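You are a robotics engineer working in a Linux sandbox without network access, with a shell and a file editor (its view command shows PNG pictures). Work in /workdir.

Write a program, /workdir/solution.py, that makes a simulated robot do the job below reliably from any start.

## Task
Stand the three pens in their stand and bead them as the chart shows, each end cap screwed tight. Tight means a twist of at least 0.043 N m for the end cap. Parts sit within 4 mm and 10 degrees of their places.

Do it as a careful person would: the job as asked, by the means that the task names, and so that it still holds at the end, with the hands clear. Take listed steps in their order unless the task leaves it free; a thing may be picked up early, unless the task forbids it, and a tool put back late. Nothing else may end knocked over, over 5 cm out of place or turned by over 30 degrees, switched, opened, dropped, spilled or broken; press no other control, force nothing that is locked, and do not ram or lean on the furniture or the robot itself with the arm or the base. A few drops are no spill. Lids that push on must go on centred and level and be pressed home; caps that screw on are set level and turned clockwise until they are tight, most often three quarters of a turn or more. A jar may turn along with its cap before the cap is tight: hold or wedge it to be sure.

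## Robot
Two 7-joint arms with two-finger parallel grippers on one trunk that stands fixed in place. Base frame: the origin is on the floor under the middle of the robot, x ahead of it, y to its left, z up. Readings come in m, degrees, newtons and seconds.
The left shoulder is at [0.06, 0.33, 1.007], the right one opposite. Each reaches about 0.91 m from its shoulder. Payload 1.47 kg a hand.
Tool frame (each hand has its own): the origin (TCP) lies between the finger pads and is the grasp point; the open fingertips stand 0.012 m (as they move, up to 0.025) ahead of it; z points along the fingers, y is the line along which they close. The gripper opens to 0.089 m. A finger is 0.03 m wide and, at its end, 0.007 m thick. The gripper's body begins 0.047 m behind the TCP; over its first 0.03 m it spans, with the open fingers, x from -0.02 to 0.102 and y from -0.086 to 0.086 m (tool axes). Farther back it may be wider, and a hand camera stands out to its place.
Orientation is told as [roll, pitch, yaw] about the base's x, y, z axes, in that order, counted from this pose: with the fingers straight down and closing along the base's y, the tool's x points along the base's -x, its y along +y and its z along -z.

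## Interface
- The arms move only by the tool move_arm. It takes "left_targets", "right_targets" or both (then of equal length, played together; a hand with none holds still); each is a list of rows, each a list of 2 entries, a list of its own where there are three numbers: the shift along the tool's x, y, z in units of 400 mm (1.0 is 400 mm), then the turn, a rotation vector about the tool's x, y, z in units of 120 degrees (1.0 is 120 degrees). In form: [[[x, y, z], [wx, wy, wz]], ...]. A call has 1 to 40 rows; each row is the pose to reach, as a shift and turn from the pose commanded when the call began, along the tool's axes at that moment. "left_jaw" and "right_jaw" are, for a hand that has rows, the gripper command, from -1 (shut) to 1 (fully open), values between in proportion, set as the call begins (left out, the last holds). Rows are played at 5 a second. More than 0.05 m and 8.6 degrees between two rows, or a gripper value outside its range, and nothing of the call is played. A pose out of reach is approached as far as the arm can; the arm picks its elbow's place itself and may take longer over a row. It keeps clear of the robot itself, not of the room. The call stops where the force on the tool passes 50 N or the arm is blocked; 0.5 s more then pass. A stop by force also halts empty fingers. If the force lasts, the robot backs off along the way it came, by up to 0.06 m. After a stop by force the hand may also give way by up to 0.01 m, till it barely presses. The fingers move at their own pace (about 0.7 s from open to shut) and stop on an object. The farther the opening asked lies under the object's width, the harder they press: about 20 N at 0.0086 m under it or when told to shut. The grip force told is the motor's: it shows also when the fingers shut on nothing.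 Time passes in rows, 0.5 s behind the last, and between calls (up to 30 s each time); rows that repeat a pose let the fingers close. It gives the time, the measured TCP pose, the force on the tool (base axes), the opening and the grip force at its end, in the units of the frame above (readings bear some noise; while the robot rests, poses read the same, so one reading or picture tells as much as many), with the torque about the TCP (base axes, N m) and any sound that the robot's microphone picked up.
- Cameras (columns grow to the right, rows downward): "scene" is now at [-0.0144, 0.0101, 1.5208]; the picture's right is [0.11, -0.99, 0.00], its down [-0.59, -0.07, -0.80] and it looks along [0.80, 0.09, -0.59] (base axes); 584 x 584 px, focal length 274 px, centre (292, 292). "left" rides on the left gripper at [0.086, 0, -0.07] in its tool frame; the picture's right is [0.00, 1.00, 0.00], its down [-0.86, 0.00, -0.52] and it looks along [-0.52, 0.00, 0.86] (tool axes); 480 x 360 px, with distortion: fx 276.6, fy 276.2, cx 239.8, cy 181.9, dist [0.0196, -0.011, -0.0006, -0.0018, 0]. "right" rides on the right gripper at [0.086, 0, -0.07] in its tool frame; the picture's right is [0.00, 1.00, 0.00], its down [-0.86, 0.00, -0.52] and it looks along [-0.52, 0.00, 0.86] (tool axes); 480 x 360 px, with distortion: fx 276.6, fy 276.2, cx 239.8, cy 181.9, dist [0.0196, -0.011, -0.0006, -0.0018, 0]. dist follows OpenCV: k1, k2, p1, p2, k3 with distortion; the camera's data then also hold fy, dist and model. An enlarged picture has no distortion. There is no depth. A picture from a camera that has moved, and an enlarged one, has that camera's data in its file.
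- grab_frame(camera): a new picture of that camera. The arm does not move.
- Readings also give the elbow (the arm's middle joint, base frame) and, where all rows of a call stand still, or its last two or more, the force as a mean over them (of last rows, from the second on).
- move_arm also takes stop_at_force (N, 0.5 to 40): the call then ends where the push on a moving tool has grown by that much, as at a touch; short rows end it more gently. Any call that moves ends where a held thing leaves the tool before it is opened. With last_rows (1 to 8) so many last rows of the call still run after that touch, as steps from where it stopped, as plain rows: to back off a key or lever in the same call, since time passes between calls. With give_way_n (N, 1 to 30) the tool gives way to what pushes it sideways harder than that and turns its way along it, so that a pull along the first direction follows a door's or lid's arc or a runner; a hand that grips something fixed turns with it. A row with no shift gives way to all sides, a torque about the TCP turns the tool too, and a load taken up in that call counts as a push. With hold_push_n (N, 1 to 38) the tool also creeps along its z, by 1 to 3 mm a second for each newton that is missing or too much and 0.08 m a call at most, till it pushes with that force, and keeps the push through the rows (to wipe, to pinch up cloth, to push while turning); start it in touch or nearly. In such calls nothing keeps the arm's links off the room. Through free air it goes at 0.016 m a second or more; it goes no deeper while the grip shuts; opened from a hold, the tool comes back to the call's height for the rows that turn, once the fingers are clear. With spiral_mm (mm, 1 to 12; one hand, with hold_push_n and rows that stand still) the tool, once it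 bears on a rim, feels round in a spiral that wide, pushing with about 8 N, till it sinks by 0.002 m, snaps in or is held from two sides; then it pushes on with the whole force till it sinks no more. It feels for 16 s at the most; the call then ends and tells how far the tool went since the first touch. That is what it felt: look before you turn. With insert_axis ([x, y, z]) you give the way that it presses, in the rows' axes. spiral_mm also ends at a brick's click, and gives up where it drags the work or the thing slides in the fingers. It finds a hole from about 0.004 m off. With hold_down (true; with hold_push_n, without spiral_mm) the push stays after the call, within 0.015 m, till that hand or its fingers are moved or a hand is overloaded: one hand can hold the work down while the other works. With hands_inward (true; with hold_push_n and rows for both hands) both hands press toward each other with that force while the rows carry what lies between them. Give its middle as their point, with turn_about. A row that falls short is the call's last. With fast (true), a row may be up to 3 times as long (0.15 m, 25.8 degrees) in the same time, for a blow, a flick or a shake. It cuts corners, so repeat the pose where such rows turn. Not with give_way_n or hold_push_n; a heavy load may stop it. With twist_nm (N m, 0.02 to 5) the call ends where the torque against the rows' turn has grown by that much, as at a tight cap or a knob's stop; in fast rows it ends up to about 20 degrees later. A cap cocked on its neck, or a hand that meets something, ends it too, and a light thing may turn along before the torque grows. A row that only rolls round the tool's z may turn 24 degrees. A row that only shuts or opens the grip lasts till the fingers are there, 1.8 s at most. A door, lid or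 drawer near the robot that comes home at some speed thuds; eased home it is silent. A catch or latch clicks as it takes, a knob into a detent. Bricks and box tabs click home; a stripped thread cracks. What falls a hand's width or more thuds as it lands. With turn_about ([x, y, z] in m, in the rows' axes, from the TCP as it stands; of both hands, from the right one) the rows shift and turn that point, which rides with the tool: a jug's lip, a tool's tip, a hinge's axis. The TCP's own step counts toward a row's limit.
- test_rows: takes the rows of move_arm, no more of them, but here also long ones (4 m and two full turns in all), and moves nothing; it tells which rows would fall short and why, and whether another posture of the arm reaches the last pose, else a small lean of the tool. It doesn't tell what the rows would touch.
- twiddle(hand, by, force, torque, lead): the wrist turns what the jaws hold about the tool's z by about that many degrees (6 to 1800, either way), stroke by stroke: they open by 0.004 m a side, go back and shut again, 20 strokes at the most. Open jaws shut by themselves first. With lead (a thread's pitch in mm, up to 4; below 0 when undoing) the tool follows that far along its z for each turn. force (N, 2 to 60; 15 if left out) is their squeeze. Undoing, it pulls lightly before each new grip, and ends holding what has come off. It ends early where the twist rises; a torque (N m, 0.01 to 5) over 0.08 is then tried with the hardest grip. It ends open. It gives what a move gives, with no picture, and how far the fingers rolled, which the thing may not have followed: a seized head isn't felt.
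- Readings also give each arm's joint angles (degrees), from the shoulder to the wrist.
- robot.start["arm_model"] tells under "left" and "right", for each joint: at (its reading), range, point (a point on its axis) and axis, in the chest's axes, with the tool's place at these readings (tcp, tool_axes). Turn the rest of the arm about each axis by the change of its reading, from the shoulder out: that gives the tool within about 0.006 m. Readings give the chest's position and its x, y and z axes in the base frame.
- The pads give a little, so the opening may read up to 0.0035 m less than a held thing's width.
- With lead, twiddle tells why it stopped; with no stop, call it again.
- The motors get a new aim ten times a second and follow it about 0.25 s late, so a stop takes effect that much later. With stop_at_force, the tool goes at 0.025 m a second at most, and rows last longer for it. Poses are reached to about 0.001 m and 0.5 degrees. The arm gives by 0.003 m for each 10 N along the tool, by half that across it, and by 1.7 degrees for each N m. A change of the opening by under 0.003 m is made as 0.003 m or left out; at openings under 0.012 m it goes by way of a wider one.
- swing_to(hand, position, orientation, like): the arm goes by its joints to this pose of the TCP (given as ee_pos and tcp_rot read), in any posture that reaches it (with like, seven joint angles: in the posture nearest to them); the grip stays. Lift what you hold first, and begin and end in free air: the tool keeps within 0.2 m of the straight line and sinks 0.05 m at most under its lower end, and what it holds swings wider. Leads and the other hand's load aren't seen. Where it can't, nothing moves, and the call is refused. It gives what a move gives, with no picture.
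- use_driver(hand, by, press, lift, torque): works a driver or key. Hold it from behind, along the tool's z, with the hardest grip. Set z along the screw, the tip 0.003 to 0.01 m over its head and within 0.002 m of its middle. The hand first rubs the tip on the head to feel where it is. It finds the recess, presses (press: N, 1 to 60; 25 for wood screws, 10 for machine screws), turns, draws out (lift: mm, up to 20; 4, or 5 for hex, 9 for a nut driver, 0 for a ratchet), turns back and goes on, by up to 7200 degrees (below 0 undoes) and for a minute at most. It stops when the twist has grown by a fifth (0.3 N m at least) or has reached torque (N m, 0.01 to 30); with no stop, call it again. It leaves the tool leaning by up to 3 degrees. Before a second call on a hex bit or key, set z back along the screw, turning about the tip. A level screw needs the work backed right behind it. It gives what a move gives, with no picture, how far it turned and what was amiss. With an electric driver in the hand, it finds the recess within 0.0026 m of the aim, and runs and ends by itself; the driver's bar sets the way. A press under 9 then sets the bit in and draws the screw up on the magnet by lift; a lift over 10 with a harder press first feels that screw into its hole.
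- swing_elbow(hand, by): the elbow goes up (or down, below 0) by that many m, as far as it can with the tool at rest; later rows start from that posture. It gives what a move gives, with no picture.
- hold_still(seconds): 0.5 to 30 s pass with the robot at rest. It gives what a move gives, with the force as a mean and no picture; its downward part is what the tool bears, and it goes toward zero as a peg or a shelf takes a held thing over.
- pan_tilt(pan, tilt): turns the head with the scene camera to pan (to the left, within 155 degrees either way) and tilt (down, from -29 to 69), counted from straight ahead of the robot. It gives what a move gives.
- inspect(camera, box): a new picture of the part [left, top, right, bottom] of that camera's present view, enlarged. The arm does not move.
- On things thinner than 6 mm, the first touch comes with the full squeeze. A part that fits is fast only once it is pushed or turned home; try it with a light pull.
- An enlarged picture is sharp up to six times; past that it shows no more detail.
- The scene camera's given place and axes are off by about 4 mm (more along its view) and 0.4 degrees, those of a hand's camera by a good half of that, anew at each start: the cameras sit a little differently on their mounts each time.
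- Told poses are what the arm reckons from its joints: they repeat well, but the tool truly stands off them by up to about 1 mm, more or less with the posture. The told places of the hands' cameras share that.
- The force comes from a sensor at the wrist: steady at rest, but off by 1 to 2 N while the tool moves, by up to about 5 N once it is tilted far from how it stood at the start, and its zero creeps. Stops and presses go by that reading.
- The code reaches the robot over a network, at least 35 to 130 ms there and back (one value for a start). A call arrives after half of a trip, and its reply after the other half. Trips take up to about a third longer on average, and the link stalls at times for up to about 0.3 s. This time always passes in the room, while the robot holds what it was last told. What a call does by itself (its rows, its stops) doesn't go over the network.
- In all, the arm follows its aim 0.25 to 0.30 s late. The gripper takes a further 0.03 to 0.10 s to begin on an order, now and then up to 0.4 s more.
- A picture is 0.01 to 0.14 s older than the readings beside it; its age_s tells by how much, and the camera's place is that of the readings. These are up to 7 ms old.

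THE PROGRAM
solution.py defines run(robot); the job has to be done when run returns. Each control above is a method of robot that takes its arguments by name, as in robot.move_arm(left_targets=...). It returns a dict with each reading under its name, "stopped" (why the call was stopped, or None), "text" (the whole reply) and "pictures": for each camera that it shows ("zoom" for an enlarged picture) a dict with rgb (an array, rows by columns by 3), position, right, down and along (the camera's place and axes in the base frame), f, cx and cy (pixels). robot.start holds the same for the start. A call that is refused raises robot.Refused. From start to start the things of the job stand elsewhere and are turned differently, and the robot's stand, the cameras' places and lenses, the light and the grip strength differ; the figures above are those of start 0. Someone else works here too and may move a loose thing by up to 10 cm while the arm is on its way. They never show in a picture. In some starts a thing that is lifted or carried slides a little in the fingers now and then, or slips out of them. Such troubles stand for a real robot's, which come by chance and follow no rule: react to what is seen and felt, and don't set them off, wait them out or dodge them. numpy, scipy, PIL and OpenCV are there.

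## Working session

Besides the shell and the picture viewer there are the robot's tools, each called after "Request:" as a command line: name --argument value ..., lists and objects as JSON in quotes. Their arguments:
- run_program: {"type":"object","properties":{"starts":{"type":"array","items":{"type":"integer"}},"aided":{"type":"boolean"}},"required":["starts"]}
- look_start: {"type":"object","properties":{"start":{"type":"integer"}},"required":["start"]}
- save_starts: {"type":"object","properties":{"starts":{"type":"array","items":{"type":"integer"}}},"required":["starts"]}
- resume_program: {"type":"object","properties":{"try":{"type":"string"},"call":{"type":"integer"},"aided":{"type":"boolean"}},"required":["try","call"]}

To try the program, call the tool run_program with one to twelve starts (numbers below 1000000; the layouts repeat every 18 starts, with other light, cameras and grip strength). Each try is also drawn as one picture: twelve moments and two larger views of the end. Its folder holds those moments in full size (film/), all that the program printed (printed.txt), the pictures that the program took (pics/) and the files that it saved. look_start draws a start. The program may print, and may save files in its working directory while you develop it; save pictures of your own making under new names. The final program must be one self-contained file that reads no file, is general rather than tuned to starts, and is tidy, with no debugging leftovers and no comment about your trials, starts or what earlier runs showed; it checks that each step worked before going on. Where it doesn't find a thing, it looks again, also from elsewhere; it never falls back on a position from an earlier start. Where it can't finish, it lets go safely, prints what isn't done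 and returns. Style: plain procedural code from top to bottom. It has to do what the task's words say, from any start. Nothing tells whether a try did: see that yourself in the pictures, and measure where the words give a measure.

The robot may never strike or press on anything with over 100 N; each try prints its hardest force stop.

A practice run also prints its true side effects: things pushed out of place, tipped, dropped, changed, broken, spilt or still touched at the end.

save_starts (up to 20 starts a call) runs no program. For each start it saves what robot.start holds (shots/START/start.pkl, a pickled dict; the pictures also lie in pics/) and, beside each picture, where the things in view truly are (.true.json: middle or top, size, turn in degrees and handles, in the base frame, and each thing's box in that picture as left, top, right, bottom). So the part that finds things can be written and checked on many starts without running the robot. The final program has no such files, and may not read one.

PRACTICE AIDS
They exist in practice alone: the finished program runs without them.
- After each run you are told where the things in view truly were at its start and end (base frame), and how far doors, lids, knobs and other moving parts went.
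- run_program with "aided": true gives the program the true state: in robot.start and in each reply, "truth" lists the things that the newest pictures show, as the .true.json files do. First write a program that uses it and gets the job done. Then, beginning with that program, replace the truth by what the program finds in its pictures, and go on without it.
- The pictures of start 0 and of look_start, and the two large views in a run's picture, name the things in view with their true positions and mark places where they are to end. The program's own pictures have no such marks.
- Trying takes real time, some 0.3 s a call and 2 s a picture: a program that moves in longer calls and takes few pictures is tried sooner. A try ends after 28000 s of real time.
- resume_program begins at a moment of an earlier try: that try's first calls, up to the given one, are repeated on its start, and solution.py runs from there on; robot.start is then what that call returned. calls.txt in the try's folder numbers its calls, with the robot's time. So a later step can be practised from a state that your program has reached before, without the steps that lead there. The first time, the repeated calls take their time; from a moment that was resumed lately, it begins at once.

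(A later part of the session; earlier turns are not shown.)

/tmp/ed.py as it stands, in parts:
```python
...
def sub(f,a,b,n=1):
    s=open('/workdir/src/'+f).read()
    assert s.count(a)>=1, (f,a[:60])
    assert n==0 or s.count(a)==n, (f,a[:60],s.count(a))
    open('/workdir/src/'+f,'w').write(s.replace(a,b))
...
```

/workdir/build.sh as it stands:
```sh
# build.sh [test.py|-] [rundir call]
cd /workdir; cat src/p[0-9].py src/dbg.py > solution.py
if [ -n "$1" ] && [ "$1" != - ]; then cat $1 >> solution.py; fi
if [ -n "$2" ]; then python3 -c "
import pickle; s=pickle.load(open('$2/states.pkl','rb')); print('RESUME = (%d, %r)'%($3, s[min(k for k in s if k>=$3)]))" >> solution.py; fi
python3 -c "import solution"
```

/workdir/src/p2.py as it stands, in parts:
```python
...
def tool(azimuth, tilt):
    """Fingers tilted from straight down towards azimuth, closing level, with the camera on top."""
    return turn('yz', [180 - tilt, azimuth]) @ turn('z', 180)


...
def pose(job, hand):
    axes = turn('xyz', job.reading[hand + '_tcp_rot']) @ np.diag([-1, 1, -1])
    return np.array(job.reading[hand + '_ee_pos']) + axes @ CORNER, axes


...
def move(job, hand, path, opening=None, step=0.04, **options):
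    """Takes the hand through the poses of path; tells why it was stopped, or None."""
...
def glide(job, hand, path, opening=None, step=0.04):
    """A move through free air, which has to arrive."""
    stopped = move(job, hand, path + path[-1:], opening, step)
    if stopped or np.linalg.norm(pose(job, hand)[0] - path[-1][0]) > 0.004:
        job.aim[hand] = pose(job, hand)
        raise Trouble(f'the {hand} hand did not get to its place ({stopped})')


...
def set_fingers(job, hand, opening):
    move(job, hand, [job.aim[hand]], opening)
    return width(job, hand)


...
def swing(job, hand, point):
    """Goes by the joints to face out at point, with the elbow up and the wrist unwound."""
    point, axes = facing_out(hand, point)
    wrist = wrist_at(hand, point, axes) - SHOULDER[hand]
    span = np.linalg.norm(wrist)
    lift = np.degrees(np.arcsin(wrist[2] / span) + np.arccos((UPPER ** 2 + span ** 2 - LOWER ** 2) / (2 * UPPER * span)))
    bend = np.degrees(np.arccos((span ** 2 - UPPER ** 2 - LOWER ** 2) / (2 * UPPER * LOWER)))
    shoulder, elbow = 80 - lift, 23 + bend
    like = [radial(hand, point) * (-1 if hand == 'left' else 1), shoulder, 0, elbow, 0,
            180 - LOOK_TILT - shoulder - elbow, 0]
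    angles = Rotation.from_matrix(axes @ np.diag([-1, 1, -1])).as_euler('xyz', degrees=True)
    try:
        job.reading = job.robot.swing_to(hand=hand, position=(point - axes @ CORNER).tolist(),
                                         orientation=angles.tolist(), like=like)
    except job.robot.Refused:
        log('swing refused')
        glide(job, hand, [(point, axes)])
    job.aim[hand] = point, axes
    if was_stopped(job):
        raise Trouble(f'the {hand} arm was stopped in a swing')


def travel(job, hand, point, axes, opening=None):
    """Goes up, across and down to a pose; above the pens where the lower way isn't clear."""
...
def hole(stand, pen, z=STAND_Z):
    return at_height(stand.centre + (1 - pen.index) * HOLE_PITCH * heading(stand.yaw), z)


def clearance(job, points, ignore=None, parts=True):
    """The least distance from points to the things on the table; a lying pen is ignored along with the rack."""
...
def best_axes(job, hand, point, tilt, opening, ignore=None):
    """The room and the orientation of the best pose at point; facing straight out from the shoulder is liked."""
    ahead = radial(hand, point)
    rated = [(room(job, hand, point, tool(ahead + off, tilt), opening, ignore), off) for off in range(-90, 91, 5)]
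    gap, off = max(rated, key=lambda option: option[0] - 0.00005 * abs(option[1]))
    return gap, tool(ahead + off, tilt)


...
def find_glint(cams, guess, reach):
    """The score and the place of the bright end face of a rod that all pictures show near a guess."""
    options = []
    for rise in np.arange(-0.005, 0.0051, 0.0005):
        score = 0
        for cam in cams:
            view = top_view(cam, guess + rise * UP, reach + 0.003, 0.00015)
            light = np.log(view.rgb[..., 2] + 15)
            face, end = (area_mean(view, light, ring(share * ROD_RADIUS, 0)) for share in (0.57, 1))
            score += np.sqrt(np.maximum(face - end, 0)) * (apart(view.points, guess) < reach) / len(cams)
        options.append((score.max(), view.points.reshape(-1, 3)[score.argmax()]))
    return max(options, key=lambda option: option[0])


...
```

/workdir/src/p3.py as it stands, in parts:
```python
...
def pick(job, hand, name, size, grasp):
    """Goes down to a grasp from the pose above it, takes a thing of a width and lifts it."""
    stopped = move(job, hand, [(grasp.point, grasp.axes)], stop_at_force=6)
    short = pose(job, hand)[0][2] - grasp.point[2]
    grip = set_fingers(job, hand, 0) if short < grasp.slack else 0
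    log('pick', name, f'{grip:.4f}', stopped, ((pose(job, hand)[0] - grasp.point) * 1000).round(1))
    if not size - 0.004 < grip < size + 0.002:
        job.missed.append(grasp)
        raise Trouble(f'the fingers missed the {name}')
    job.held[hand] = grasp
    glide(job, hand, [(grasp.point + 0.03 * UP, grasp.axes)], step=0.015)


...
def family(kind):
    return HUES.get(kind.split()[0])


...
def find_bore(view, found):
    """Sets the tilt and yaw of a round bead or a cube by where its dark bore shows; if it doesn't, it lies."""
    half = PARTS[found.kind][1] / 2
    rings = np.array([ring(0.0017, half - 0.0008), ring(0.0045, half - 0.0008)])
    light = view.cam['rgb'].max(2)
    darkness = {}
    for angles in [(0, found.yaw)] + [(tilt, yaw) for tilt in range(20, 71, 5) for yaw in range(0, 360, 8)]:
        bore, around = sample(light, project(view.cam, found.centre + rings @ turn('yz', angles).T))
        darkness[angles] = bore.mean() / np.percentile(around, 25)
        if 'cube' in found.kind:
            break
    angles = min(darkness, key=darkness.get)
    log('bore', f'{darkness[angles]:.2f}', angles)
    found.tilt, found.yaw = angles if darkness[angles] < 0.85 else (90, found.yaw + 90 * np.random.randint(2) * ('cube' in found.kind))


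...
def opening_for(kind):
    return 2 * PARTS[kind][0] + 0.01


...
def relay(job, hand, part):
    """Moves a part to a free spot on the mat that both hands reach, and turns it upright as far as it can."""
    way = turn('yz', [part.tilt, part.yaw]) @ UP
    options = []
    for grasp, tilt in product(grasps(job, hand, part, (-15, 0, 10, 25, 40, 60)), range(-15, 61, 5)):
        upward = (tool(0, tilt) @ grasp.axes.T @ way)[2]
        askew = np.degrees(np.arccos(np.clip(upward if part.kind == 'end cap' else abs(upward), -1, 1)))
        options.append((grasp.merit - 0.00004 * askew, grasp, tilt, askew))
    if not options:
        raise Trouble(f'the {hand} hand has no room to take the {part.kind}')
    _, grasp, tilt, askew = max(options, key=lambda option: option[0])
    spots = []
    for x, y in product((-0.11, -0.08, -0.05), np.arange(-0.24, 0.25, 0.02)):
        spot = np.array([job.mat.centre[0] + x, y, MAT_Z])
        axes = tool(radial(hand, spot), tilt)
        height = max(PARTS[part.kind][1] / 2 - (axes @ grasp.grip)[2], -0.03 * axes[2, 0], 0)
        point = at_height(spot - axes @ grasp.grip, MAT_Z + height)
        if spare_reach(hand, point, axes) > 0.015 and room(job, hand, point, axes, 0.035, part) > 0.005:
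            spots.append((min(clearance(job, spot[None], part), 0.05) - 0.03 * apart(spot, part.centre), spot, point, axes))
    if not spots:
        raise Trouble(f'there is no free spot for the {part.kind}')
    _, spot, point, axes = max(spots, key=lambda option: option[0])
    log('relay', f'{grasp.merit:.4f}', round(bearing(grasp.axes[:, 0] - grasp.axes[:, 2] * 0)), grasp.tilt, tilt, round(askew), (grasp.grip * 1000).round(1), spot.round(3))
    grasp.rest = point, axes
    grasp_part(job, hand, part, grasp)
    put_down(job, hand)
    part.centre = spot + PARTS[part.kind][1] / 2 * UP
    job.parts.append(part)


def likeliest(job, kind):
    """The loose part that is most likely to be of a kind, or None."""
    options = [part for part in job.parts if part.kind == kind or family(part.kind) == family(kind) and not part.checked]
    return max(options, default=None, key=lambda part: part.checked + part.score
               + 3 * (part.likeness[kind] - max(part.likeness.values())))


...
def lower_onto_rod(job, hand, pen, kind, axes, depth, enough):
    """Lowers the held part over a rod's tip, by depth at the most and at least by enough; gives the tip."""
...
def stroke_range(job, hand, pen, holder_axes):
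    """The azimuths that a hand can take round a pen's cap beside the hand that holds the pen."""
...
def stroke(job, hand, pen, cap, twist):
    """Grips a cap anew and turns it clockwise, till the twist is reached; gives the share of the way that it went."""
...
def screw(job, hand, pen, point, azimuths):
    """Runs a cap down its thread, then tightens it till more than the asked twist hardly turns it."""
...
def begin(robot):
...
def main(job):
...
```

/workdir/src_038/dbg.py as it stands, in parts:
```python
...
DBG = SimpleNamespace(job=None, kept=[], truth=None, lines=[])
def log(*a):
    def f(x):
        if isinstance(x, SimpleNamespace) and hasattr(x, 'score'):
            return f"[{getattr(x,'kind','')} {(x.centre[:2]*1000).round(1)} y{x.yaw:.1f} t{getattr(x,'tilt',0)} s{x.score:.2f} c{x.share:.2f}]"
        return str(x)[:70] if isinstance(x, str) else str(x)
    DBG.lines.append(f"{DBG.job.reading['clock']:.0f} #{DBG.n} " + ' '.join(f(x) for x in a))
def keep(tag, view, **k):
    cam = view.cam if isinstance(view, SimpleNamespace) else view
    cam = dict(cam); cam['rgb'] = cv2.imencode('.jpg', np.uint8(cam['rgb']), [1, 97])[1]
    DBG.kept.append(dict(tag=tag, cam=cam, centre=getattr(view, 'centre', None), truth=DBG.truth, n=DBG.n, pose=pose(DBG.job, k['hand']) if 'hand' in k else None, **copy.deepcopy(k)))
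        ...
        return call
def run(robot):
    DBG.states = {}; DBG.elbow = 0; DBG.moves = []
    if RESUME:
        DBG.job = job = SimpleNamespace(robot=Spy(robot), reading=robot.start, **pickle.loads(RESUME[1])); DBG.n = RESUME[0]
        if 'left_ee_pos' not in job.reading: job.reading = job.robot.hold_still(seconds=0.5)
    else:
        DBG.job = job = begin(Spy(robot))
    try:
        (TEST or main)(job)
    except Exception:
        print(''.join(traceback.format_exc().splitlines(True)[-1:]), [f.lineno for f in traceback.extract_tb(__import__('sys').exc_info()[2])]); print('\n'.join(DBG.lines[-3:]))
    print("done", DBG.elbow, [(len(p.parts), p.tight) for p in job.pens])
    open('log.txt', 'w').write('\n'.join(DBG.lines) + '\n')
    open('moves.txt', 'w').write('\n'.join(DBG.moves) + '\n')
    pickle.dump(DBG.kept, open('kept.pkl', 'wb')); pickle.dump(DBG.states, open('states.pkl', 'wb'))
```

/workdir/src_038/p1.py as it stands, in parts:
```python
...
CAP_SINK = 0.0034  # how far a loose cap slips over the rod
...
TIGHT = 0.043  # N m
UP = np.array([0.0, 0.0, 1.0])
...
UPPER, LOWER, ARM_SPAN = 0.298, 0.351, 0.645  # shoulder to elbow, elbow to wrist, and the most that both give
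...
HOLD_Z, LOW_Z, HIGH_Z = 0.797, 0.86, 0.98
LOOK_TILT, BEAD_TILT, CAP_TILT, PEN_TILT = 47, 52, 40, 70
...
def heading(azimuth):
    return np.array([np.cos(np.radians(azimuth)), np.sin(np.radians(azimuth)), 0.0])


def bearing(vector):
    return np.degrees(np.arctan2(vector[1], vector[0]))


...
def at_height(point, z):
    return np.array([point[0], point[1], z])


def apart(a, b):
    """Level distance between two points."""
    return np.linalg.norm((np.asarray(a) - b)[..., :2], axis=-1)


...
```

```bash
cd /workdir; sed -n 331,640p src/p3.py; sh build.sh dev/t_tw.py runs/038_start79 255
```

```text
    point, axes = pose(job, hand)
    height = PARTS[kind][1]
    view = look(job, hand, point + axes @ job.held[hand].grip, 0.018, 0.00015)
    keep('held', view, hand=hand, kind=kind)
    body = part_surface(kind) @ turn('z', bearing(axes[:, 2])).T
    bore = [] if kind == 'end cap' else [ring(0.0022, height / 2 - 0.0008), ring(0.003, height / 2)]
    found = best_fit(view, lambda _: [body] + bore, [0], 0.006)
    log('held', f'{found.score:.2f}', ((found.centre - view.centre) @ turn('z', bearing(axes[:, 2])) * 1000).round(1)[:2])
    return axes.T @ (found.centre - height / 2 * UP - point)


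def lower(job, hand, pen, kind, tip, aim, axes, depth):
    """Takes the held part down a rod from where its foot is level with the tip; gives how far it went."""
    glide(job, hand, [(aim + 0.03 * UP, axes), (aim + 0.03 * UP, axes), (aim + 0.005 * UP, axes)], step=0.02)
    settle(job)
    lag = at_height(aim - pose(job, hand)[0], 0)
    down = (hole(job.stand, pen, PIVOT_Z) - tip) / (TIP_Z - PIVOT_Z)
    path = [(aim + lag + way * down, axes) for way in (-0.0035, depth)]
    stopped = move(job, hand, path, step=0.0012 if kind == 'end cap' else 0.004, stop_at_force=4)
    log('lower', kind, f'{depth:.4f} {aim[2] - pose(job, hand)[0][2]:.4f}', (lag[:2] * 1000).round(1), bool(stopped), job.reading[hand + '_contact_force'])
    if width(job, hand) < PARTS[kind][0]:
        raise Trouble(f'the {kind} slipped out of the fingers')
    return aim[2] - pose(job, hand)[0][2]


def lower_onto_rod(job, hand, pen, kind, axes, depth, enough):
    """Lowers the held part over a rod's tip, by depth at the most and at least by enough; gives the tip."""
    for attempt in range(6):
        tip = find_tip(job, hand, pen, axes)
        aim = tip - axes @ held_foot(job, hand, kind) + (attempt > 1) * 0.001 * heading(90 * attempt)
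        if kind == 'end cap' and attempt == 1:
            # A touch beside the bore tells how high the tip is by this arm's reckoning.
            enough += min(lower(job, hand, pen, kind, tip, aim + 0.0042 * axes[:, 1], axes, depth), 0.001)
        if lower(job, hand, pen, kind, tip, aim, axes, depth) > enough:
            return tip
    raise Trouble(f'the {kind} did not go onto the {pen.colour} pen')


def thread(job, pen, kind):
    hand = take_part(job, kind, BEAD_TILT, HANDS)
    visit_stand(job, hand)
    plumb = hole(job.stand, pen, TIP_Z)
    gap, axes = best_axes(job, hand, plumb - 0.02 * UP, BEAD_TILT, opening_for(kind), pen)
    depth = max(depth for depth in np.linspace(0.01, TIP_Z - stack_top(pen.parts) - 0.002, 12)
                if depth == 0.01 or room(job, hand, plumb - depth * UP, axes, opening_for(kind), pen) > 0.004)
    lower_onto_rod(job, hand, pen, kind, axes, depth, 0.006)
    let_go(job, hand)
    if not shows_on_top(job, hand, pen, axes, pen.parts + [kind]):
        raise Trouble(f'the {kind} is not on the {pen.colour} pen')
    pen.parts.append(kind)


def stroke_range(job, hand, pen, holder_axes):
    """The azimuths that a hand can take round a pen's cap beside the hand that holds the pen."""
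    top = hole(job.stand, pen, TIP_Z)
    side = 1 if hand == 'right' else -1
    azimuths = radial(hand, top) + np.arange(-40, 41, 2.5)
    return [azimuth for azimuth in azimuths if spare_reach(hand, top, tool(azimuth, CAP_TILT)) > 0.008
            and side * (azimuth - bearing(holder_axes[:, 2])) > 20]


def stroke(job, hand, pen, cap, twist):
    """Grips a cap anew and turns it clockwise, till the twist is reached; gives the share of the way that it went."""
    start, end = ((cap.point, tool(azimuth, CAP_TILT)) for azimuth in (cap.first, cap.last))
    glide(job, hand, [job.aim[hand], start], opening_for('end cap'))
    job.aim = {each: pose(job, each) for each in HANDS}
    if np.linalg.norm(job.aim[other(hand)][0] - cap.holder[0]) > 0.001:
        DBG.strokes.append('h')
        move(job, other(hand), [cap.holder])
    move(job, hand, [start, start], 0)
    if not 0.009 < width(job, hand) < 0.015:
        pen.parts.pop()
        raise Trouble(f'the end cap came off the {pen.colour} pen')
    move(job, hand, [end], twist_nm=twist)
    turned = wrap(cap.first - aspect(pose(job, hand)[1])[0])
    pen.turned += turned
    DBG.strokes.append(round(turned))
    return turned / (cap.first - cap.last)


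def screw(job, hand, pen, point, azimuths):
    """Runs a cap down its thread, then tightens it till more than the asked twist hardly turns it."""
    cap = SimpleNamespace(point=point, first=max(azimuths), last=min(azimuths), holder=pose(job, other(hand)))
    DBG.strokes = []
    for _ in range(int(2 * CAP_TURNS / np.ptp(azimuths))):
        if pen.turned < CAP_TURNS:
            free = pen.turned < CAP_TURNS - 2 * np.ptp(azimuths)
            stroke(job, hand, pen, cap, (8 if free else 2) * TIGHT)
    for _ in range(5):
        DBG.strokes.append('|')
        for _ in range(3):
            stroke(job, hand, pen, cap, 2 * TIGHT)
        if np.median([stroke(job, hand, pen, cap, 1.25 * TIGHT) for _ in range(5)]) < 0.45:
            log('screwed', round(pen.turned), DBG.strokes, job.reading[hand + '_grip_force'])
            return
    log('screwed NOT', round(pen.turned), DBG.strokes, job.reading[hand + '_grip_force'])
    raise Trouble(f'the end cap of the {pen.colour} pen does not get tight')


def cap_pen(job, pen):
    hand = max(HANDS, key=lambda hand: capping_reach(job.stand, pen, hand))
    if 'end cap' not in pen.parts:
        take_part(job, 'end cap', CAP_TILT, [hand])
    azimuths = stroke_range(job, hand, pen, hold_pen(job, other(hand), pen))
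    axes = tool(max(azimuths) if hand == 'right' else min(azimuths), CAP_TILT)
    log('cap', hand, min(azimuths), max(azimuths))
    travel(job, hand, hole(job.stand, pen, HIGH_Z + 0.02) - 0.06 * heading(bearing(axes[:, 2])), axes)
    if 'end cap' in pen.parts:
        tip = find_tip(job, hand, pen, axes)
        glide(job, hand, [(tip + 0.03 * UP, axes), (tip - CAP_SINK * UP, axes)], opening_for('end cap'), step=0.01)
    else:
        tip = lower_onto_rod(job, hand, pen, 'end cap', axes, CAP_SINK + 0.003, CAP_SINK - 0.0015)
        pen.parts.append('end cap')
        pen.turned = 0
        del job.held[hand]
    screw(job, hand, pen, tip - (CAP_SINK + 0.001) * UP, azimuths)
    pen.tight = True
    set_fingers(job, hand, opening_for('end cap'))
    glide(job, hand, [(tip + 0.04 * UP, job.aim[hand][1]), (tip + 0.04 * UP, axes)])
    pen.tight = bool(shows_on_top(job, hand, pen, axes, pen.parts))
    park(job, hand)
    let_go(job, other(hand))
    if not pen.tight:
        raise Trouble(f'the end cap does not sit on the {pen.colour} pen')


# ---------------------------------------------------------------- shifting the stand

def capping_reach(stand, pen, hand):
    """The reach that the arms have to spare when hand caps a pen and the other one holds it."""
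    holder, top = other(hand), hole(stand, pen, TIP_Z)
    across = wrap(stand.yaw + 90 - radial(holder, top), 180)
    azimuth = radial(holder, top) + across - np.clip(across, -33, 33)
    return min(spare_reach(holder, at_height(top, HOLD_Z), tool(azimuth, PEN_TILT)),
               spare_reach(holder, top, tool(radial(holder, top), BEAD_TILT)),
               spare_reach(hand, top, tool(radial(hand, top) + 25, CAP_TILT)))


def out_of_reach(job, stand):
    """By how much the arms would fall short of the pens in a stand."""
    return sum(max(0.008 - max(capping_reach(stand, pen, hand) for hand in HANDS), 0) for pen in job.pens)


def out_of_place(job, stand):
    """By how much a stand would be too far from where it stood before it was dragged."""
    home = job.home or stand
    return max(apart(stand.centre, home.centre) - 0.025, 0) + 0.002 * max(abs(stand.yaw - home.yaw) - 15, 0)


def dragged(stand, pen, shift):
    """Where the stand goes when it is dragged by a pen."""
    arm = hole(stand, pen) - stand.centre
    spin = np.degrees(np.cross(arm, shift)[2] / (arm @ arm + 0.11 ** 2))
    return SimpleNamespace(centre=stand.centre + arm + shift - turn('z', spin) @ arm, yaw=stand.yaw + spin)


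def crowding(job, stand):
    """How far a stand would run into the things round it or off the mat."""
    corners = stand.centre + square(0, STAND_HALF) @ turn('z', stand.yaw).T
    things = np.array([part.centre for part in job.parts] + [job.rack.centre])
    margins = np.r_[[0.035] * len(job.parts), 0.09]
    return np.maximum(margins - outside(stand, STAND_HALF, things), 0).sum() + \
        np.maximum(outside(job.mat, MAT_HALF, corners), 0).sum()


def shift_stand(job, fault):
    """Drags the stand by its pens, a little at a time, as long as that lessens a fault of its place."""
    for _ in range(8):
        if not fault(job, job.stand):
            return
        options = [(fault(job, job.stand) + 0.3 * crowding(job, job.stand) - 0.002, None, None, None)]
        for pen, hand in product([pen for pen in job.pens if pen.standing], HANDS):
            point = hole(job.stand, pen, HOLD_Z)
            gap, axes = best_axes(job, hand, point, PEN_TILT, PEN_OPENING, pen)
            for length, azimuth in product((0.015, 0.03, 0.045, 0.06), range(0, 360, 20)):
                shift = length * heading(azimuth)
                if gap > 0.003 and spare_reach(hand, point + shift, axes) > 0.005:
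                    after = dragged(job.stand, pen, shift)
                    cost = fault(job, after) + 0.3 * crowding(job, after) + 0.02 * length
                    options.append((cost + 0.01 * apart(point, SHOULDER[hand]) - 0.008, pen, hand, shift))
        _, pen, hand, shift = min(options, key=lambda option: option[0])
        if pen is None:
            return
        log('drag', f'{fault(job, job.stand):.4f}', pen.colour, hand, shift.round(3))
        axes = hold_pen(job, hand, pen)
        job.home = job.home or job.stand
        move(job, hand, [(job.aim[hand][0] + 1.1 * shift, axes)], stop_at_force=15)
        job.stand = dragged(job.stand, pen, shift)
        let_go(job, hand)
        visit_stand(job, hand)


# ---------------------------------------------------------------- the job

def begin(robot):
    job = SimpleNamespace(robot=robot, reading=robot.start, aim={}, mount={}, held={}, parts=[], missed=[],
                          stand=None, home=None, rack=None,
                          shift={camera: np.zeros(3) for camera in HANDS + ('scene',)},
                          gain={camera: np.ones(3) for camera in HANDS + ('scene',)},
                          shifts={hand: [] for hand in HANDS})
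    job.pens = [SimpleNamespace(colour=colour, index=index, standing=False, parts=[], tight=False)
                for index, colour in enumerate(CHART)]
    for hand in HANDS:
        point, axes = job.aim[hand] = pose(job, hand)
        cam = as_camera(robot.start['pictures'][hand])
        job.mount[hand] = {**cam, **{key: axes.T @ cam[key] for key in ('right', 'down', 'along')},
                           'position': axes.T @ (cam['position'] - point)}
    return job


def take_stock(job):
    for hand in HANDS:
        swing(job, hand, PARK[hand])
    job.reading = job.robot.pan_tilt(pan=0, tilt=46)
    job.scene_cam = as_camera(job.robot.grab_frame(camera='scene')['pictures']['scene'])
    spot_mat(job)
    balance(job, 'scene')
    spot_stand(job)
    for hand in HANDS[::-1]:
        visit_stand(job, hand, LOOK_OPENING)
    measured = job.stand
    park(job, hand)
    spot_stand(job)
    job.shift['scene'] += measured.centre - job.stand.centre
    log('shifts', *[(s * 1000).round(1) for s in job.shift.values()])
    for pen in job.pens:
        spot_pen(job, pen)
    job.rack = SimpleNamespace(centre=np.mean([barrel_of(pen) for pen in job.pens], 0), yaw=job.pens[0].yaw)


def clear_hands(job):
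    """Puts back what the hands carry, lets go of all else and parks them."""
    for hand in sorted(HANDS, key=lambda hand: -job.aim[hand][0][2]):
        if hand in job.held and width(job, hand) > 0.005:
            put_down(job, hand)
        elif job.aim[hand][0][2] < TIP_Z + 0.02:
            let_go(job, hand)
        job.held.pop(hand, None)
        park(job, hand)


def next_pen(job):
    """Of the lying pens whose holes are within reach, the one for the farthest hole."""
    def rank(pen):
        hand = min(HANDS, key=lambda hand: apart(pen.centre, SHOULDER[hand]))
        point = hole(job.stand, pen, HOLD_Z)
        distance = apart(point, SHOULDER[hand])
        return distance if best_axes(job, hand, point, PEN_TILT, PEN_OPENING)[0] > 0.003 else -distance
    return max((pen for pen in job.pens if not pen.standing), key=rank)


def work(job):
    """Does whatever is left of the job."""
    while not all(pen.standing for pen in job.pens):
        shift_stand(job, out_of_reach)
        stand_pen(job, next_pen(job))
    for pen in job.pens:
        shift_stand(job, out_of_reach)
        for kind in CHART[pen.colour][len(pen.parts):]:
            thread(job, pen, kind)
        if not pen.tight:
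            cap_pen(job, pen)
    shift_stand(job, out_of_place)
    clear_hands(job)


def progress(job):
    return sum(pen.standing + len(pen.parts) + pen.tight for pen in job.pens)


def give_up(job):
    """Leaves the hands empty and says what is not done."""
    try:
        clear_hands(job)
    except (Trouble, job.robot.Refused):
        for hand in HANDS:
            point, axes = job.aim[hand]
            if hand in job.held:
                move(job, hand, [(floor_under(job, point), axes)], stop_at_force=4)
            set_fingers(job, hand, min(width(job, hand) + 0.012, 0.089))
    for pen in job.pens:
        left = [f'thread a {kind}' for kind in CHART[pen.colour][len(pen.parts):]]
        left = ['stand it up'] * (not pen.standing) + left + ['screw its end cap tight'] * (not pen.tight)
        if left:
            print(f'Not done for the {pen.colour} pen:', ', '.join(left))
    if job.stand and out_of_place(job, job.stand):
        print('Not done: put the stand back in its place')


def main(job):
    setbacks = []
    while len(setbacks) < 20 and setbacks.count(progress(job)) < 5:
        try:
            if setbacks:
                clear_hands(job)
            if job.rack is None:
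                take_stock(job)
            survey(job)
            work(job)
            print('The three pens stand beaded, with their end caps tight.')
            return
        except (Trouble, job.robot.Refused) as trouble:
            print(f"At {job.reading['clock']:.0f} s: {trouble}")
            log('TROUBLE', trouble)
            setbacks.append(progress(job))
    give_up(job)
```

Request:
resume_program --try "038_start79" --call 255

```text
start 79: the program ran to its end; ended at 779 s after 262 calls; force stops 0; side effects: pen pink is still touched; pen tip is still touched; picture: runs/040_start79/film.png
truly, at the start (base frame, m): pen stand middle [0.798, -0.068, 0.771], turned -90.0 degrees; pink pen middle [0.753, 0.212, 0.771], turned 0.0 degrees; gold spacer bead middle [0.66, 0.192, 0.754], turned -113.0 degrees; white cube bead middle [0.621, -0.383, 0.757], turned -90.0 degrees; gold spacer bead middle [0.695, -0.174, 0.754], turned -146.0 degrees; pink round bead middle [0.602, 0.307, 0.758], turned 142.0 degrees; teal pen middle [0.797, 0.212, 0.771], turned 0.0 degrees; gold spacer bead middle [0.609, -0.176, 0.754], turned 67.0 degrees; teal round bead middle [0.668, 0.126, 0.758], turned 16.0 degrees; yellow cube bead middle [0.673, -0.383, 0.757], turned -90.0 degrees; white round bead middle [0.668, -0.245, 0.758], turned 103.0 degrees; gold spacer bead middle [0.637, -0.287, 0.754], turned 36.0 degrees; purple pen middle [0.709, 0.212, 0.771], turned 0.0 degrees; purple round bead middle [0.673, -0.333, 0.758], turned -90.0 degrees; blue barrel bead middle [0.621, -0.333, 0.762], turned -90.0 degrees; white round bead middle [0.576, 0.21, 0.758], turned 8.0 degrees
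truly, at the end (base frame, m): pen stand middle [0.799, -0.067, 0.771], turned -90.0 degrees; pink pen middle [0.799, -0.001, 0.834], turned -50.0 degrees; pink round bead middle [0.799, -0.001, 0.896], turned -157.0 degrees; gold spacer bead middle [0.66, 0.192, 0.754], turned -113.0 degrees; pink round bead middle [0.799, -0.001, 0.847], turned 95.0 degrees; teal pen middle [0.799, -0.067, 0.833], turned -49.0 degrees; gold spacer bead middle [0.609, -0.176, 0.754], turned 67.0 degrees; teal round bead middle [0.668, 0.126, 0.758], turned 16.0 degrees; yellow cube bead middle [0.673, -0.383, 0.757], turned -90.0 degrees; white round bead middle [0.668, -0.245, 0.758], turned 103.0 degrees; gold spacer bead middle [0.799, -0.001, 0.859], turned 32.0 degrees; purple pen middle [0.8, -0.132, 0.833], turned -33.0 degrees; blue barrel bead middle [0.621, -0.333, 0.762], turned -90.0 degrees; white round bead middle [0.576, 0.21, 0.758], turned 8.0 degrees; end cap middle [0.653, 0.014, 0.757], turned 128.0 degrees; end cap middle [0.696, -0.052, 0.757], turned -76.0 degrees
407 #265 held 0.67 [-0.8 -0.4]
414 #268 lower end cap 0.0064 0.0022 [-0.  -0.1] True [0.4, -0.2, 1.2]
420 #275 held 0.62 [-1.7  0.7]
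426 #278 lower end cap 0.0064 -0.0029 [0.2 0.4] True [0.1, -0.7, 1.3]
432 #281 lower end cap 0.0064 0.0002 [0.6 0.1] True [-1.0, -1.0, -1.3] ['|', 13, 'h', 13, 14, 'h', 18, 17, 'h', 19, 18, 28]
tighten [[0.023, -0.106], [0.032, -0.032], [0.056, -0.082], [0.019, -0.087], [0.054, -0.129], [0.031, -0.107], [0.079, -0.167], [0.086, -0.096], [0.044, -0.1]]
loosen [[-0.058, 0.023], [-0.057, 0.049], [-0.045, 0.062], [-0.025, 0.071], [-0.024, 0.059], [-0.039, 0.011], [-0.013, 0.051], [-0.073, 0.104], [-0.021, 0.124]]
done -0.323 [(6, False), (0, False), (0, False)]
```

View /workdir/runs/040_start79/film.png

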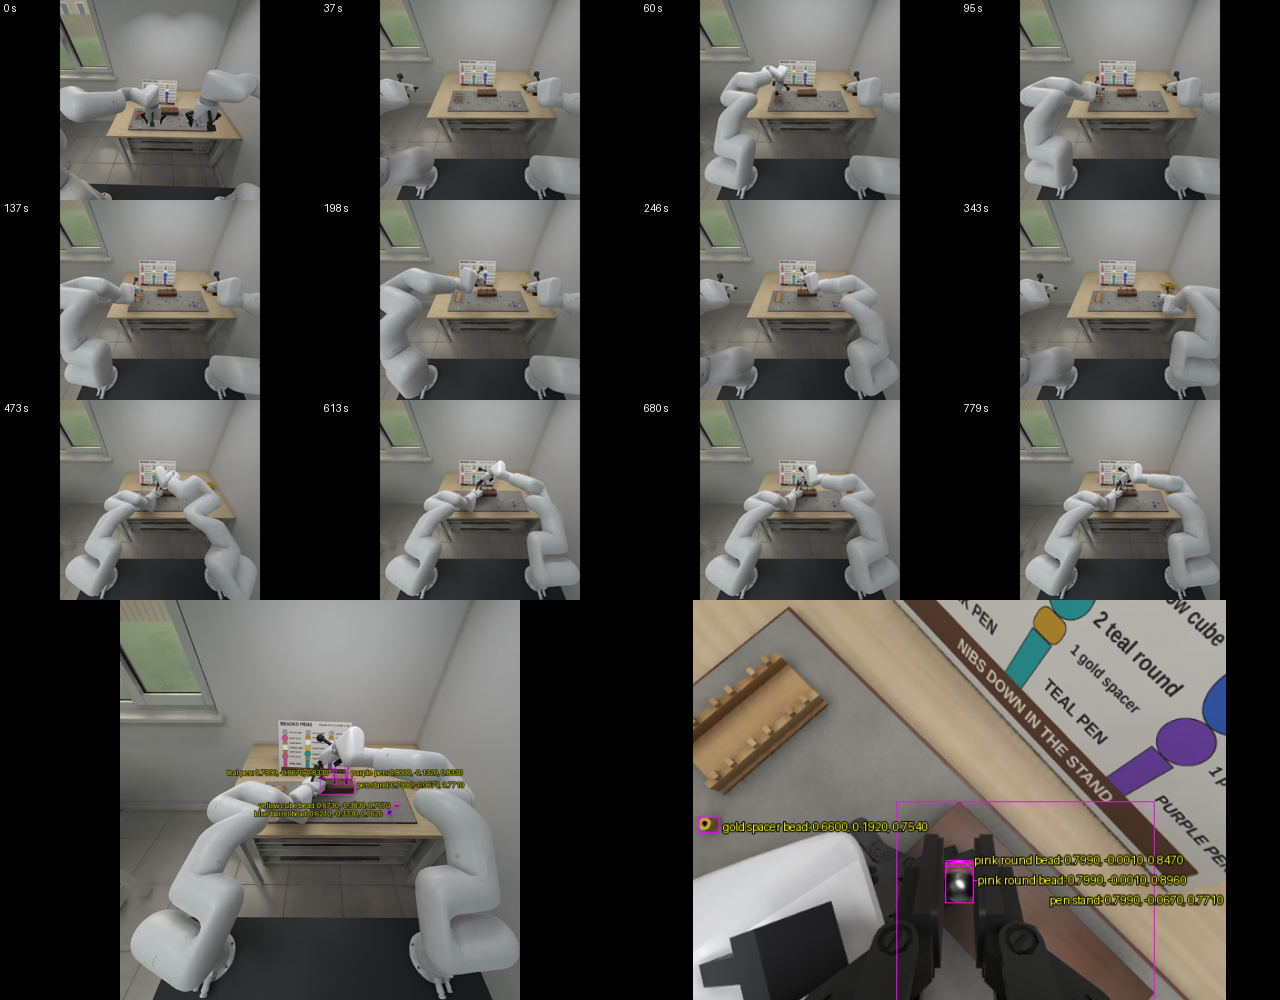

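```bash
cd /workdir; cat > dev/t_tw2.py <<'EOF'

def TEST(job):
    pen = job.pens[0]; hand = 'right'; holder = 'left'
    azimuths = stroke_range(job, hand, pen, pose(job, holder)[1])
    axes = tool(max(azimuths), CAP_TILT)
    travel(job, hand, hole(job.stand, pen, HIGH_Z + 0.02) - 0.06 * heading(bearing(axes[:, 2])), axes)
    tip = lower_onto_rod(job, hand, pen, 'end cap', axes, CAP_SINK + 0.003, CAP_SINK - 0.0015)
    pen.parts.append('end cap'); pen.turned = 0; del job.held[hand]
    point = tip - (CAP_SINK + 0.001) * UP
    cap = SimpleNamespace(point=point, first=max(azimuths), last=min(azimuths), holder=pose(job, holder))
    DBG.strokes = []
    def tw():
        o = []
        for _ in range(8):
            r = job.reading = job.robot.hold_still(seconds=0.5)
            o.append([(np.array(r[h + '_moment']) + np.cross(np.array(r[h + '_ee_pos']) - at_height(tip, r[h + '_ee_pos'][2]), r[h + '_contact_force']))[2] for h in (hand, holder)])
        return np.mean(o, 0)
    mid = np.mean(azimuths)
    def probe(sign):
        glide(job, hand, [job.aim[hand], (point, tool(mid - sign * 15, CAP_TILT))], opening_for('end cap'))
        set_fingers(job, hand, 0); b = tw(); o = []
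        for a in (4, 8, 14, 22, 30):
            move(job, hand, [(point, tool(mid - sign * 15 + sign * a, CAP_TILT))]); o.append(tw() - b)
        o = np.array(o)
        print(round(pen.turned), 'tighten' if sign < 0 else 'loosen', (o[:, 0] * 1000).round(), (o[:, 1] * 1000).round())
        pen.turned -= sign * 30
    while pen.turned < 700: stroke(job, hand, pen, cap, 8 * TIGHT)
    probe(-1); probe(1)
    while pen.turned < 1250: stroke(job, hand, pen, cap, 8 * TIGHT)
    probe(-1)
    screw(job, hand, pen, point, azimuths)
    print(np.ptp(azimuths), DBG.strokes)
    probe(-1)
    for _ in range(4): probe(1)
EOF
sh build.sh dev/t_tw2.py runs/038_start79 255
```

```text
(no output)
```

Request:
resume_program --try "038_start79" --call 255

```text
start 79: the program ran to its end; ended at 1101 s after 541 calls; force stops 0; side effects: pen pink is still touched; pen tip is still touched; picture: runs/041_start79/film.png
truly, at the start (base frame, m): pen stand middle [0.798, -0.068, 0.771], turned -90.0 degrees; pink pen middle [0.753, 0.212, 0.771], turned 0.0 degrees; gold spacer bead middle [0.66, 0.192, 0.754], turned -113.0 degrees; white cube bead middle [0.621, -0.383, 0.757], turned -90.0 degrees; gold spacer bead middle [0.695, -0.174, 0.754], turned -146.0 degrees; pink round bead middle [0.602, 0.307, 0.758], turned 142.0 degrees; teal pen middle [0.797, 0.212, 0.771], turned 0.0 degrees; gold spacer bead middle [0.609, -0.176, 0.754], turned 67.0 degrees; teal round bead middle [0.668, 0.126, 0.758], turned 16.0 degrees; yellow cube bead middle [0.673, -0.383, 0.757], turned -90.0 degrees; white round bead middle [0.668, -0.245, 0.758], turned 103.0 degrees; gold spacer bead middle [0.637, -0.287, 0.754], turned 36.0 degrees; purple pen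 middle [0.709, 0.212, 0.771], turned 0.0 degrees; purple round bead middle [0.673, -0.333, 0.758], turned -90.0 degrees; blue barrel bead middle [0.621, -0.333, 0.762], turned -90.0 degrees; white round bead middle [0.576, 0.21, 0.758], turned 8.0 degrees
truly, at the end (base frame, m): pen stand middle [0.799, -0.067, 0.771], turned -89.0 degrees; pink pen middle [0.798, -0.002, 0.833], turned -29.0 degrees; pink round bead middle [0.798, -0.002, 0.896], turned -136.0 degrees; gold spacer bead middle [0.66, 0.192, 0.754], turned -113.0 degrees; white cube bead middle [0.798, -0.002, 0.871], turned -71.0 degrees; pink round bead middle [0.798, -0.002, 0.846], turned 116.0 degrees; teal pen middle [0.799, -0.067, 0.833], turned -49.0 degrees; yellow cube bead middle [0.673, -0.383, 0.757], turned -90.0 degrees; gold spacer bead middle [0.798, -0.002, 0.859], turned 53.0 degrees; purple pen middle [0.8, -0.132, 0.833], turned -32.0 degrees; blue barrel bead middle [0.621, -0.333, 0.762], turned -90.0 degrees; gold spacer bead middle [0.798, -0.002, 0.883], turned 21.0 degrees; end cap middle [0.798, -0.002, 0.913], turned -51.0 degrees; pen bead board middle [0.713, -0.068, 0.745], turned -90.0 degrees; pen chart middle [1.033, 0.044, 0.873], turned -94.0 degrees; pen rest middle [0.752, 0.242, 0.761], turned -90.0 degrees
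742 tighten [-28.  -9.  -7.  36.  35.] [ -2.   8. -43. -42. -88.]
772 loosen [-49. -32. -39. -50. -57.] [-29.   6.  31.  85.  72.]
1281 tighten [-13.  -9.  20.   2.   2.] [-41.   1. -10.  14.   2.]
67.5 [67, 67, '|', 18, 18, 'h', 22, 13, 16, 21, 3, 18]
1575 tighten [85. 71. 41.  2. 10.] [-147. -129. -116.  -62.  -50.]
1605 loosen [  8. -53.  -8.  -8.  10.] [ 30.  18. -38. -30. -78.]
1575 loosen [-16.  31.  17. -33. -33.] [-31. -28. -44. -12.  51.]
1545 loosen [ -4.   5. -10. -21.  -8.] [-29. -38. -19.  -7. -50.]
1515 loosen [-21. -29. -13. -20. -21.] [ 65.  39. -10. -19. -11.]
done -0.3219 [(6, False), (0, False), (0, False)]
```

```bash
cd /workdir; ls dev; grep -h "screwed" runs/038_start*/log.txt | cut -c1-20,150-400 | head -40
```

```text
arm.py
cal.pkl
creep.py
data.py
ed.py
kept.py
pg.py
rows.pkl
sp.py
stats.py
t_a.py
t_cap.py
t_cap2.py
t_cap3.py
t_ex.py
t_fing.py
t_hover.py
t_lay.py
t_like.py
t_pens.py
t_post.py
t_slab.py
t_stack.py
t_sur.py
t_sur2.py
t_thr.py
t_tilt.py
t_tip.py
t_tip2.py
t_tip3.py
t_tip4.py
t_tw.py
t_tw2.py
t_wb.py
tips.pkl
tr.sh
v1.py
v2.py
v3.py
x_hold.py
x_torque.py
x_unw.py
556 #369 screwed 150 1, 1, 'h', 1, 1] 27.7
971 #635 screwed 1468.1
1396 #911 screwed 154] 28.0
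696 #407 screwed 156
1162 #677 screwed 14
1627 #947 screwed 15
595 #363 screwed 14627.4
1028 #621 screwed 15'h', 3, 1, 1] 28.0
1410 #845 screwed 15
588 #370 screwed 156 1] 27.8
1003 #633 screwed 15'h', 15, 22, 'h', 16] 27.9
1380 #868 screwed 15, 1, 7] 28.0
574 #372 screwed 152, 3, 'h', 1] 28.1
992 #637 screwed 15514, 'h', 2] 28.0
1356 #865 screwed 15 28.3
583 #382 screwed 1462, 'h', 1, 1] 27.8
1094 #726 screwed 15, 1, 1, 18, 5] 27.3
1468 #956 screwed 158.1
634 #402 screwed 158 14, 20, 'h', 2] 28.1
1041 #657 screwed 151, 4] 28.0
1420 #892 screwed 15 16, 'h', 2] 28.0
712 #444 screwed 157h', 14, 17] 23.0
1141 #699 screwed 15 22.9
1554 #933 screwed 15 18, 1, 21] 23.1
582 #389 screwed 152 12, 4] 28.1
1018 #682 screwed 1616, 18] 28.0
1392 #920 screwed 16h', 24, 'h', 27, 2, 1] 28.0
678 #437 screwed 147, 37, 37, 37, 38, 37, 38, 37, '|', 3, 2, 'h', 3, 'h', 2, 'h', 1, 2, 2, 1] 27.1
1135 #724 screwed 1445, 45, '|', 10, 3, 'h', 5, 1, 0, 'h', 1, 1, 1] 26.9
1560 #975 screwed 15
```

```bash
cd /workdir; cat dev/ed.py; cat > dev/e1.py <<'EOF'
exec(open('dev/ed.py').read())
sub('src/p2.py', """    lift = np.degrees(np.arcsin(wrist[2] / span) + np.arccos((UPPER ** 2 + span ** 2 - LOWER ** 2) / (2 * UPPER * span)))
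    bend = np.degrees(np.arccos((span ** 2 - UPPER ** 2 - LOWER ** 2) / (2 * UPPER * LOWER)))
    shoulder, elbow = 80 - lift, 23 + bend
""", """    lift = np.arcsin(wrist[2] / span) + np.arccos((UPPER ** 2 + span ** 2 - LOWER ** 2) / (2 * UPPER * span))
    bend = np.arccos((span ** 2 - UPPER ** 2 - LOWER ** 2) / (2 * UPPER * LOWER))
    shoulder, elbow = 80 - np.degrees(lift), 23 + np.degrees(bend)
""", 1)
sub('src/p3.py', """    found.tilt, found.yaw = angles if darkness[angles] < 0.85 else (90, found.yaw + 90 * np.random.randint(2) * ('cube' in found.kind))
""", """    if darkness[angles] < 0.85:
        found.tilt, found.yaw = angles
    else:
        found.tilt = 90
        if 'cube' in found.kind:
            # From above, either pair of sides may be the bored one; the look after setting it up will tell.
            found.yaw += 90 * np.random.randint(2)
""", 1)
sub('src/p3.py', """            spots.append((min(clearance(job, spot[None], part), 0.05) - 0.03 * apart(spot, part.centre), spot, point, axes))
""", """            merit = min(clearance(job, spot[None], part), 0.05) - 0.03 * apart(spot, part.centre)
            spots.append((merit, spot, point, axes))
""", 1)
sub('src/p3.py', """    options = [part for part in job.parts if part.kind == kind or family(part.kind) == family(kind) and not part.checked]
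""", """    options = [part for part in job.parts
               if part.kind == kind or family(part.kind) == family(kind) and not part.checked]
""", 1)
sub('src/p3.py', """    stopped = move(job, hand, [(grasp.point, grasp.axes)], stop_at_force=6)
    short =""", """    move(job, hand, [(grasp.point, grasp.axes)], stop_at_force=6)
    short =""", 1)
sub('src/p3.py', """    log('pick', name, f'{grip:.4f}', stopped, """, """    log('pick', name, f'{grip:.4f}', """, 1)
sub('src/p3.py', """    stopped = move(job, hand, path, step=0.0012""", """    move(job, hand, path, step=0.0012""", 1)
sub('src/p3.py', """bool(stopped), job.reading""", """bool(job.reading['stopped']), job.reading""", 1)
sub('src/p3.py', """    gap, axes = best_axes(job, hand, plumb - 0.02 * UP,""", """    _, axes = best_axes(job, hand, plumb - 0.02 * UP,""", 1)
sub('src/p2.py', """    for cam in cams:
        keep('tip', cam, pen=pen, plumb=guess, hand=hand)
""", """    keep('tip', cams[0], pen=pen, plumb=guess, hand=hand)
    keep('tip', cams[1], pen=pen, plumb=guess, hand=hand)
""", 1)
EOF
python3 dev/e1.py
cat > dev/final.py <<'EOF'
"""Builds final.py from src/ without the logging, and lints it."""
import ast, re, builtins
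text = ''.join(open(f'/workdir/src/p{k}.py').read() for k in (1, 2, 3))
text = ''.join(l for l in text.splitlines(True) if not re.match(r'\s*(log\(|keep\(|DBG\.)', l))
assert text.count('def main(job):\n') == 1
text = text.replace('def main(job):\n', 'def run(robot):\n    """Does the job; after a step that did not work, it clears the hands, looks again and goes on."""\n    job = begin(robot)\n')
open('/workdir/final.py', 'w').write(text)
tree = ast.parse(text)
for n, l in enumerate(text.splitlines(), 1):
    if len(l) > 120 or l != l.rstrip(): print('long', n, len(l), l[:60])
loads = {x.id for x in ast.walk(tree) if isinstance(x, ast.Name) and isinstance(x.ctx, ast.Load)}
top = set()
for x in tree.body:
    if isinstance(x, (ast.FunctionDef, ast.ClassDef)): top.add(x.name)
    elif isinstance(x, ast.Assign): top |= {y.id for t in x.targets for y in ast.walk(t) if isinstance(y, ast.Name)}
    elif isinstance(x, (ast.Import, ast.ImportFrom)): top |= {a.asname or a.name for a in x.names}
print('unused top:', top - loads)
for f in tree.body:
    if isinstance(f, ast.FunctionDef):
        st = {x.id for x in ast.walk(f) if isinstance(x, ast.Name) and isinstance(x.ctx, ast.Store)} | {x.arg for x in ast.walk(f) if isinstance(x, ast.arg)}
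        st |= {x.name for x in ast.walk(f) if isinstance(x, (ast.FunctionDef, ast.ExceptHandler)) and x is not f and x.name}
        ld = {x.id for x in ast.walk(f) if isinstance(x, ast.Name) and isinstance(x.ctx, ast.Load)}
        if st - ld - {'_'}: print('unused in', f.name, st - ld - {'_'})
        if ld - st - top - set(dir(builtins)): print('undefined in', f.name, ld - st - top - set(dir(builtins)))
attrs_set = {x.attr for x in ast.walk(tree) if isinstance(x, ast.Attribute) and isinstance(x.ctx, ast.Store)} | {k.arg for x in ast.walk(tree) if isinstance(x, ast.Call) and getattr(x.func, 'id', '') == 'SimpleNamespace' for k in x.keywords}
attrs_get = {x.attr for x in ast.walk(tree) if isinstance(x, ast.Attribute) and isinstance(x.ctx, ast.Load)}
print('unused attrs:', attrs_set - attrs_get)
print(len(text.splitlines()), 'lines')
EOF
python3 dev/final.py; sh build.sh
```

```text
import re,sys
def sub(f,a,b,n=1):
    s=open('/workdir/src/'+f).read()
    assert s.count(a)>=1, (f,a[:60])
    assert n==0 or s.count(a)==n, (f,a[:60],s.count(a))
    open('/workdir/src/'+f,'w').write(s.replace(a,b))
def func(f,name,new):
    s=open('/workdir/src/'+f).read()
    m=re.search(r'^def '+name+r'\(.*?(?=^\n\n(?:def|#|@|[A-Z])|\Z)',s,re.S|re.M)
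    assert m,(f,name)
    end=m.end()
    if not new.strip(): end+=2
    open('/workdir/src/'+f,'w').write(s[:m.start()]+(new.strip('\n')+'\n' if new.strip() else '')+s[end:])Traceback (most recent call last):
  File "/workdir/dev/e1.py", line 2, in <module>
    sub('src/p2.py', """    lift = np.degrees(np.arcsin(wrist[2] / span) + np.arccos((UPPER ** 2 + span ** 2 - LOWER ** 2) / (2 * UPPER * span)))
    ~~~^^^^^^^^^^^^^^^^^^^^^^^^^^^^^^^^^^^^^^^^^^^^^^^^^^^^^^^^^^^^^^^^^^^^^^^^^^^^^^^^^^^^^^^^^^^^^^^^^^^^^^^^^^^^^^^^^^^^^^^^^^^^^^^^^^^^^^^^^^
        bend = np.degrees(np.arccos((span ** 2 - UPPER ** 2 - LOWER ** 2) / (2 * UPPER * LOWER)))
        ^^^^^^^^^^^^^^^^^^^^^^^^^^^^^^^^^^^^^^^^^^^^^^^^^^^^^^^^^^^^^^^^^^^^^^^^^^^^^^^^^^^^^^^^^
    ...<3 lines>...
        shoulder, elbow = 80 - np.degrees(lift), 23 + np.degrees(bend)
        ^^^^^^^^^^^^^^^^^^^^^^^^^^^^^^^^^^^^^^^^^^^^^^^^^^^^^^^^^^^^^^
    """, 1)
    ^^^^^^^
  File "<string>", line 3, in sub
FileNotFoundError: [Errno 2] No such file or directory: '/workdir/src/src/p2.py'
Traceback (most recent call last):
  File "/workdir/dev/final.py", line 8, in <module>
    tree = ast.parse(text)
IndentationError: expected an indented block after 'for' statement on line 734
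```

```bash
cd /workdir; sed -i "s#'src/p#'p#" dev/e1.py; python3 dev/e1.py; python3 dev/final.py; sh build.sh
```

```text
unused top: set()
unused attrs: {'skew'}
1374 lines
```

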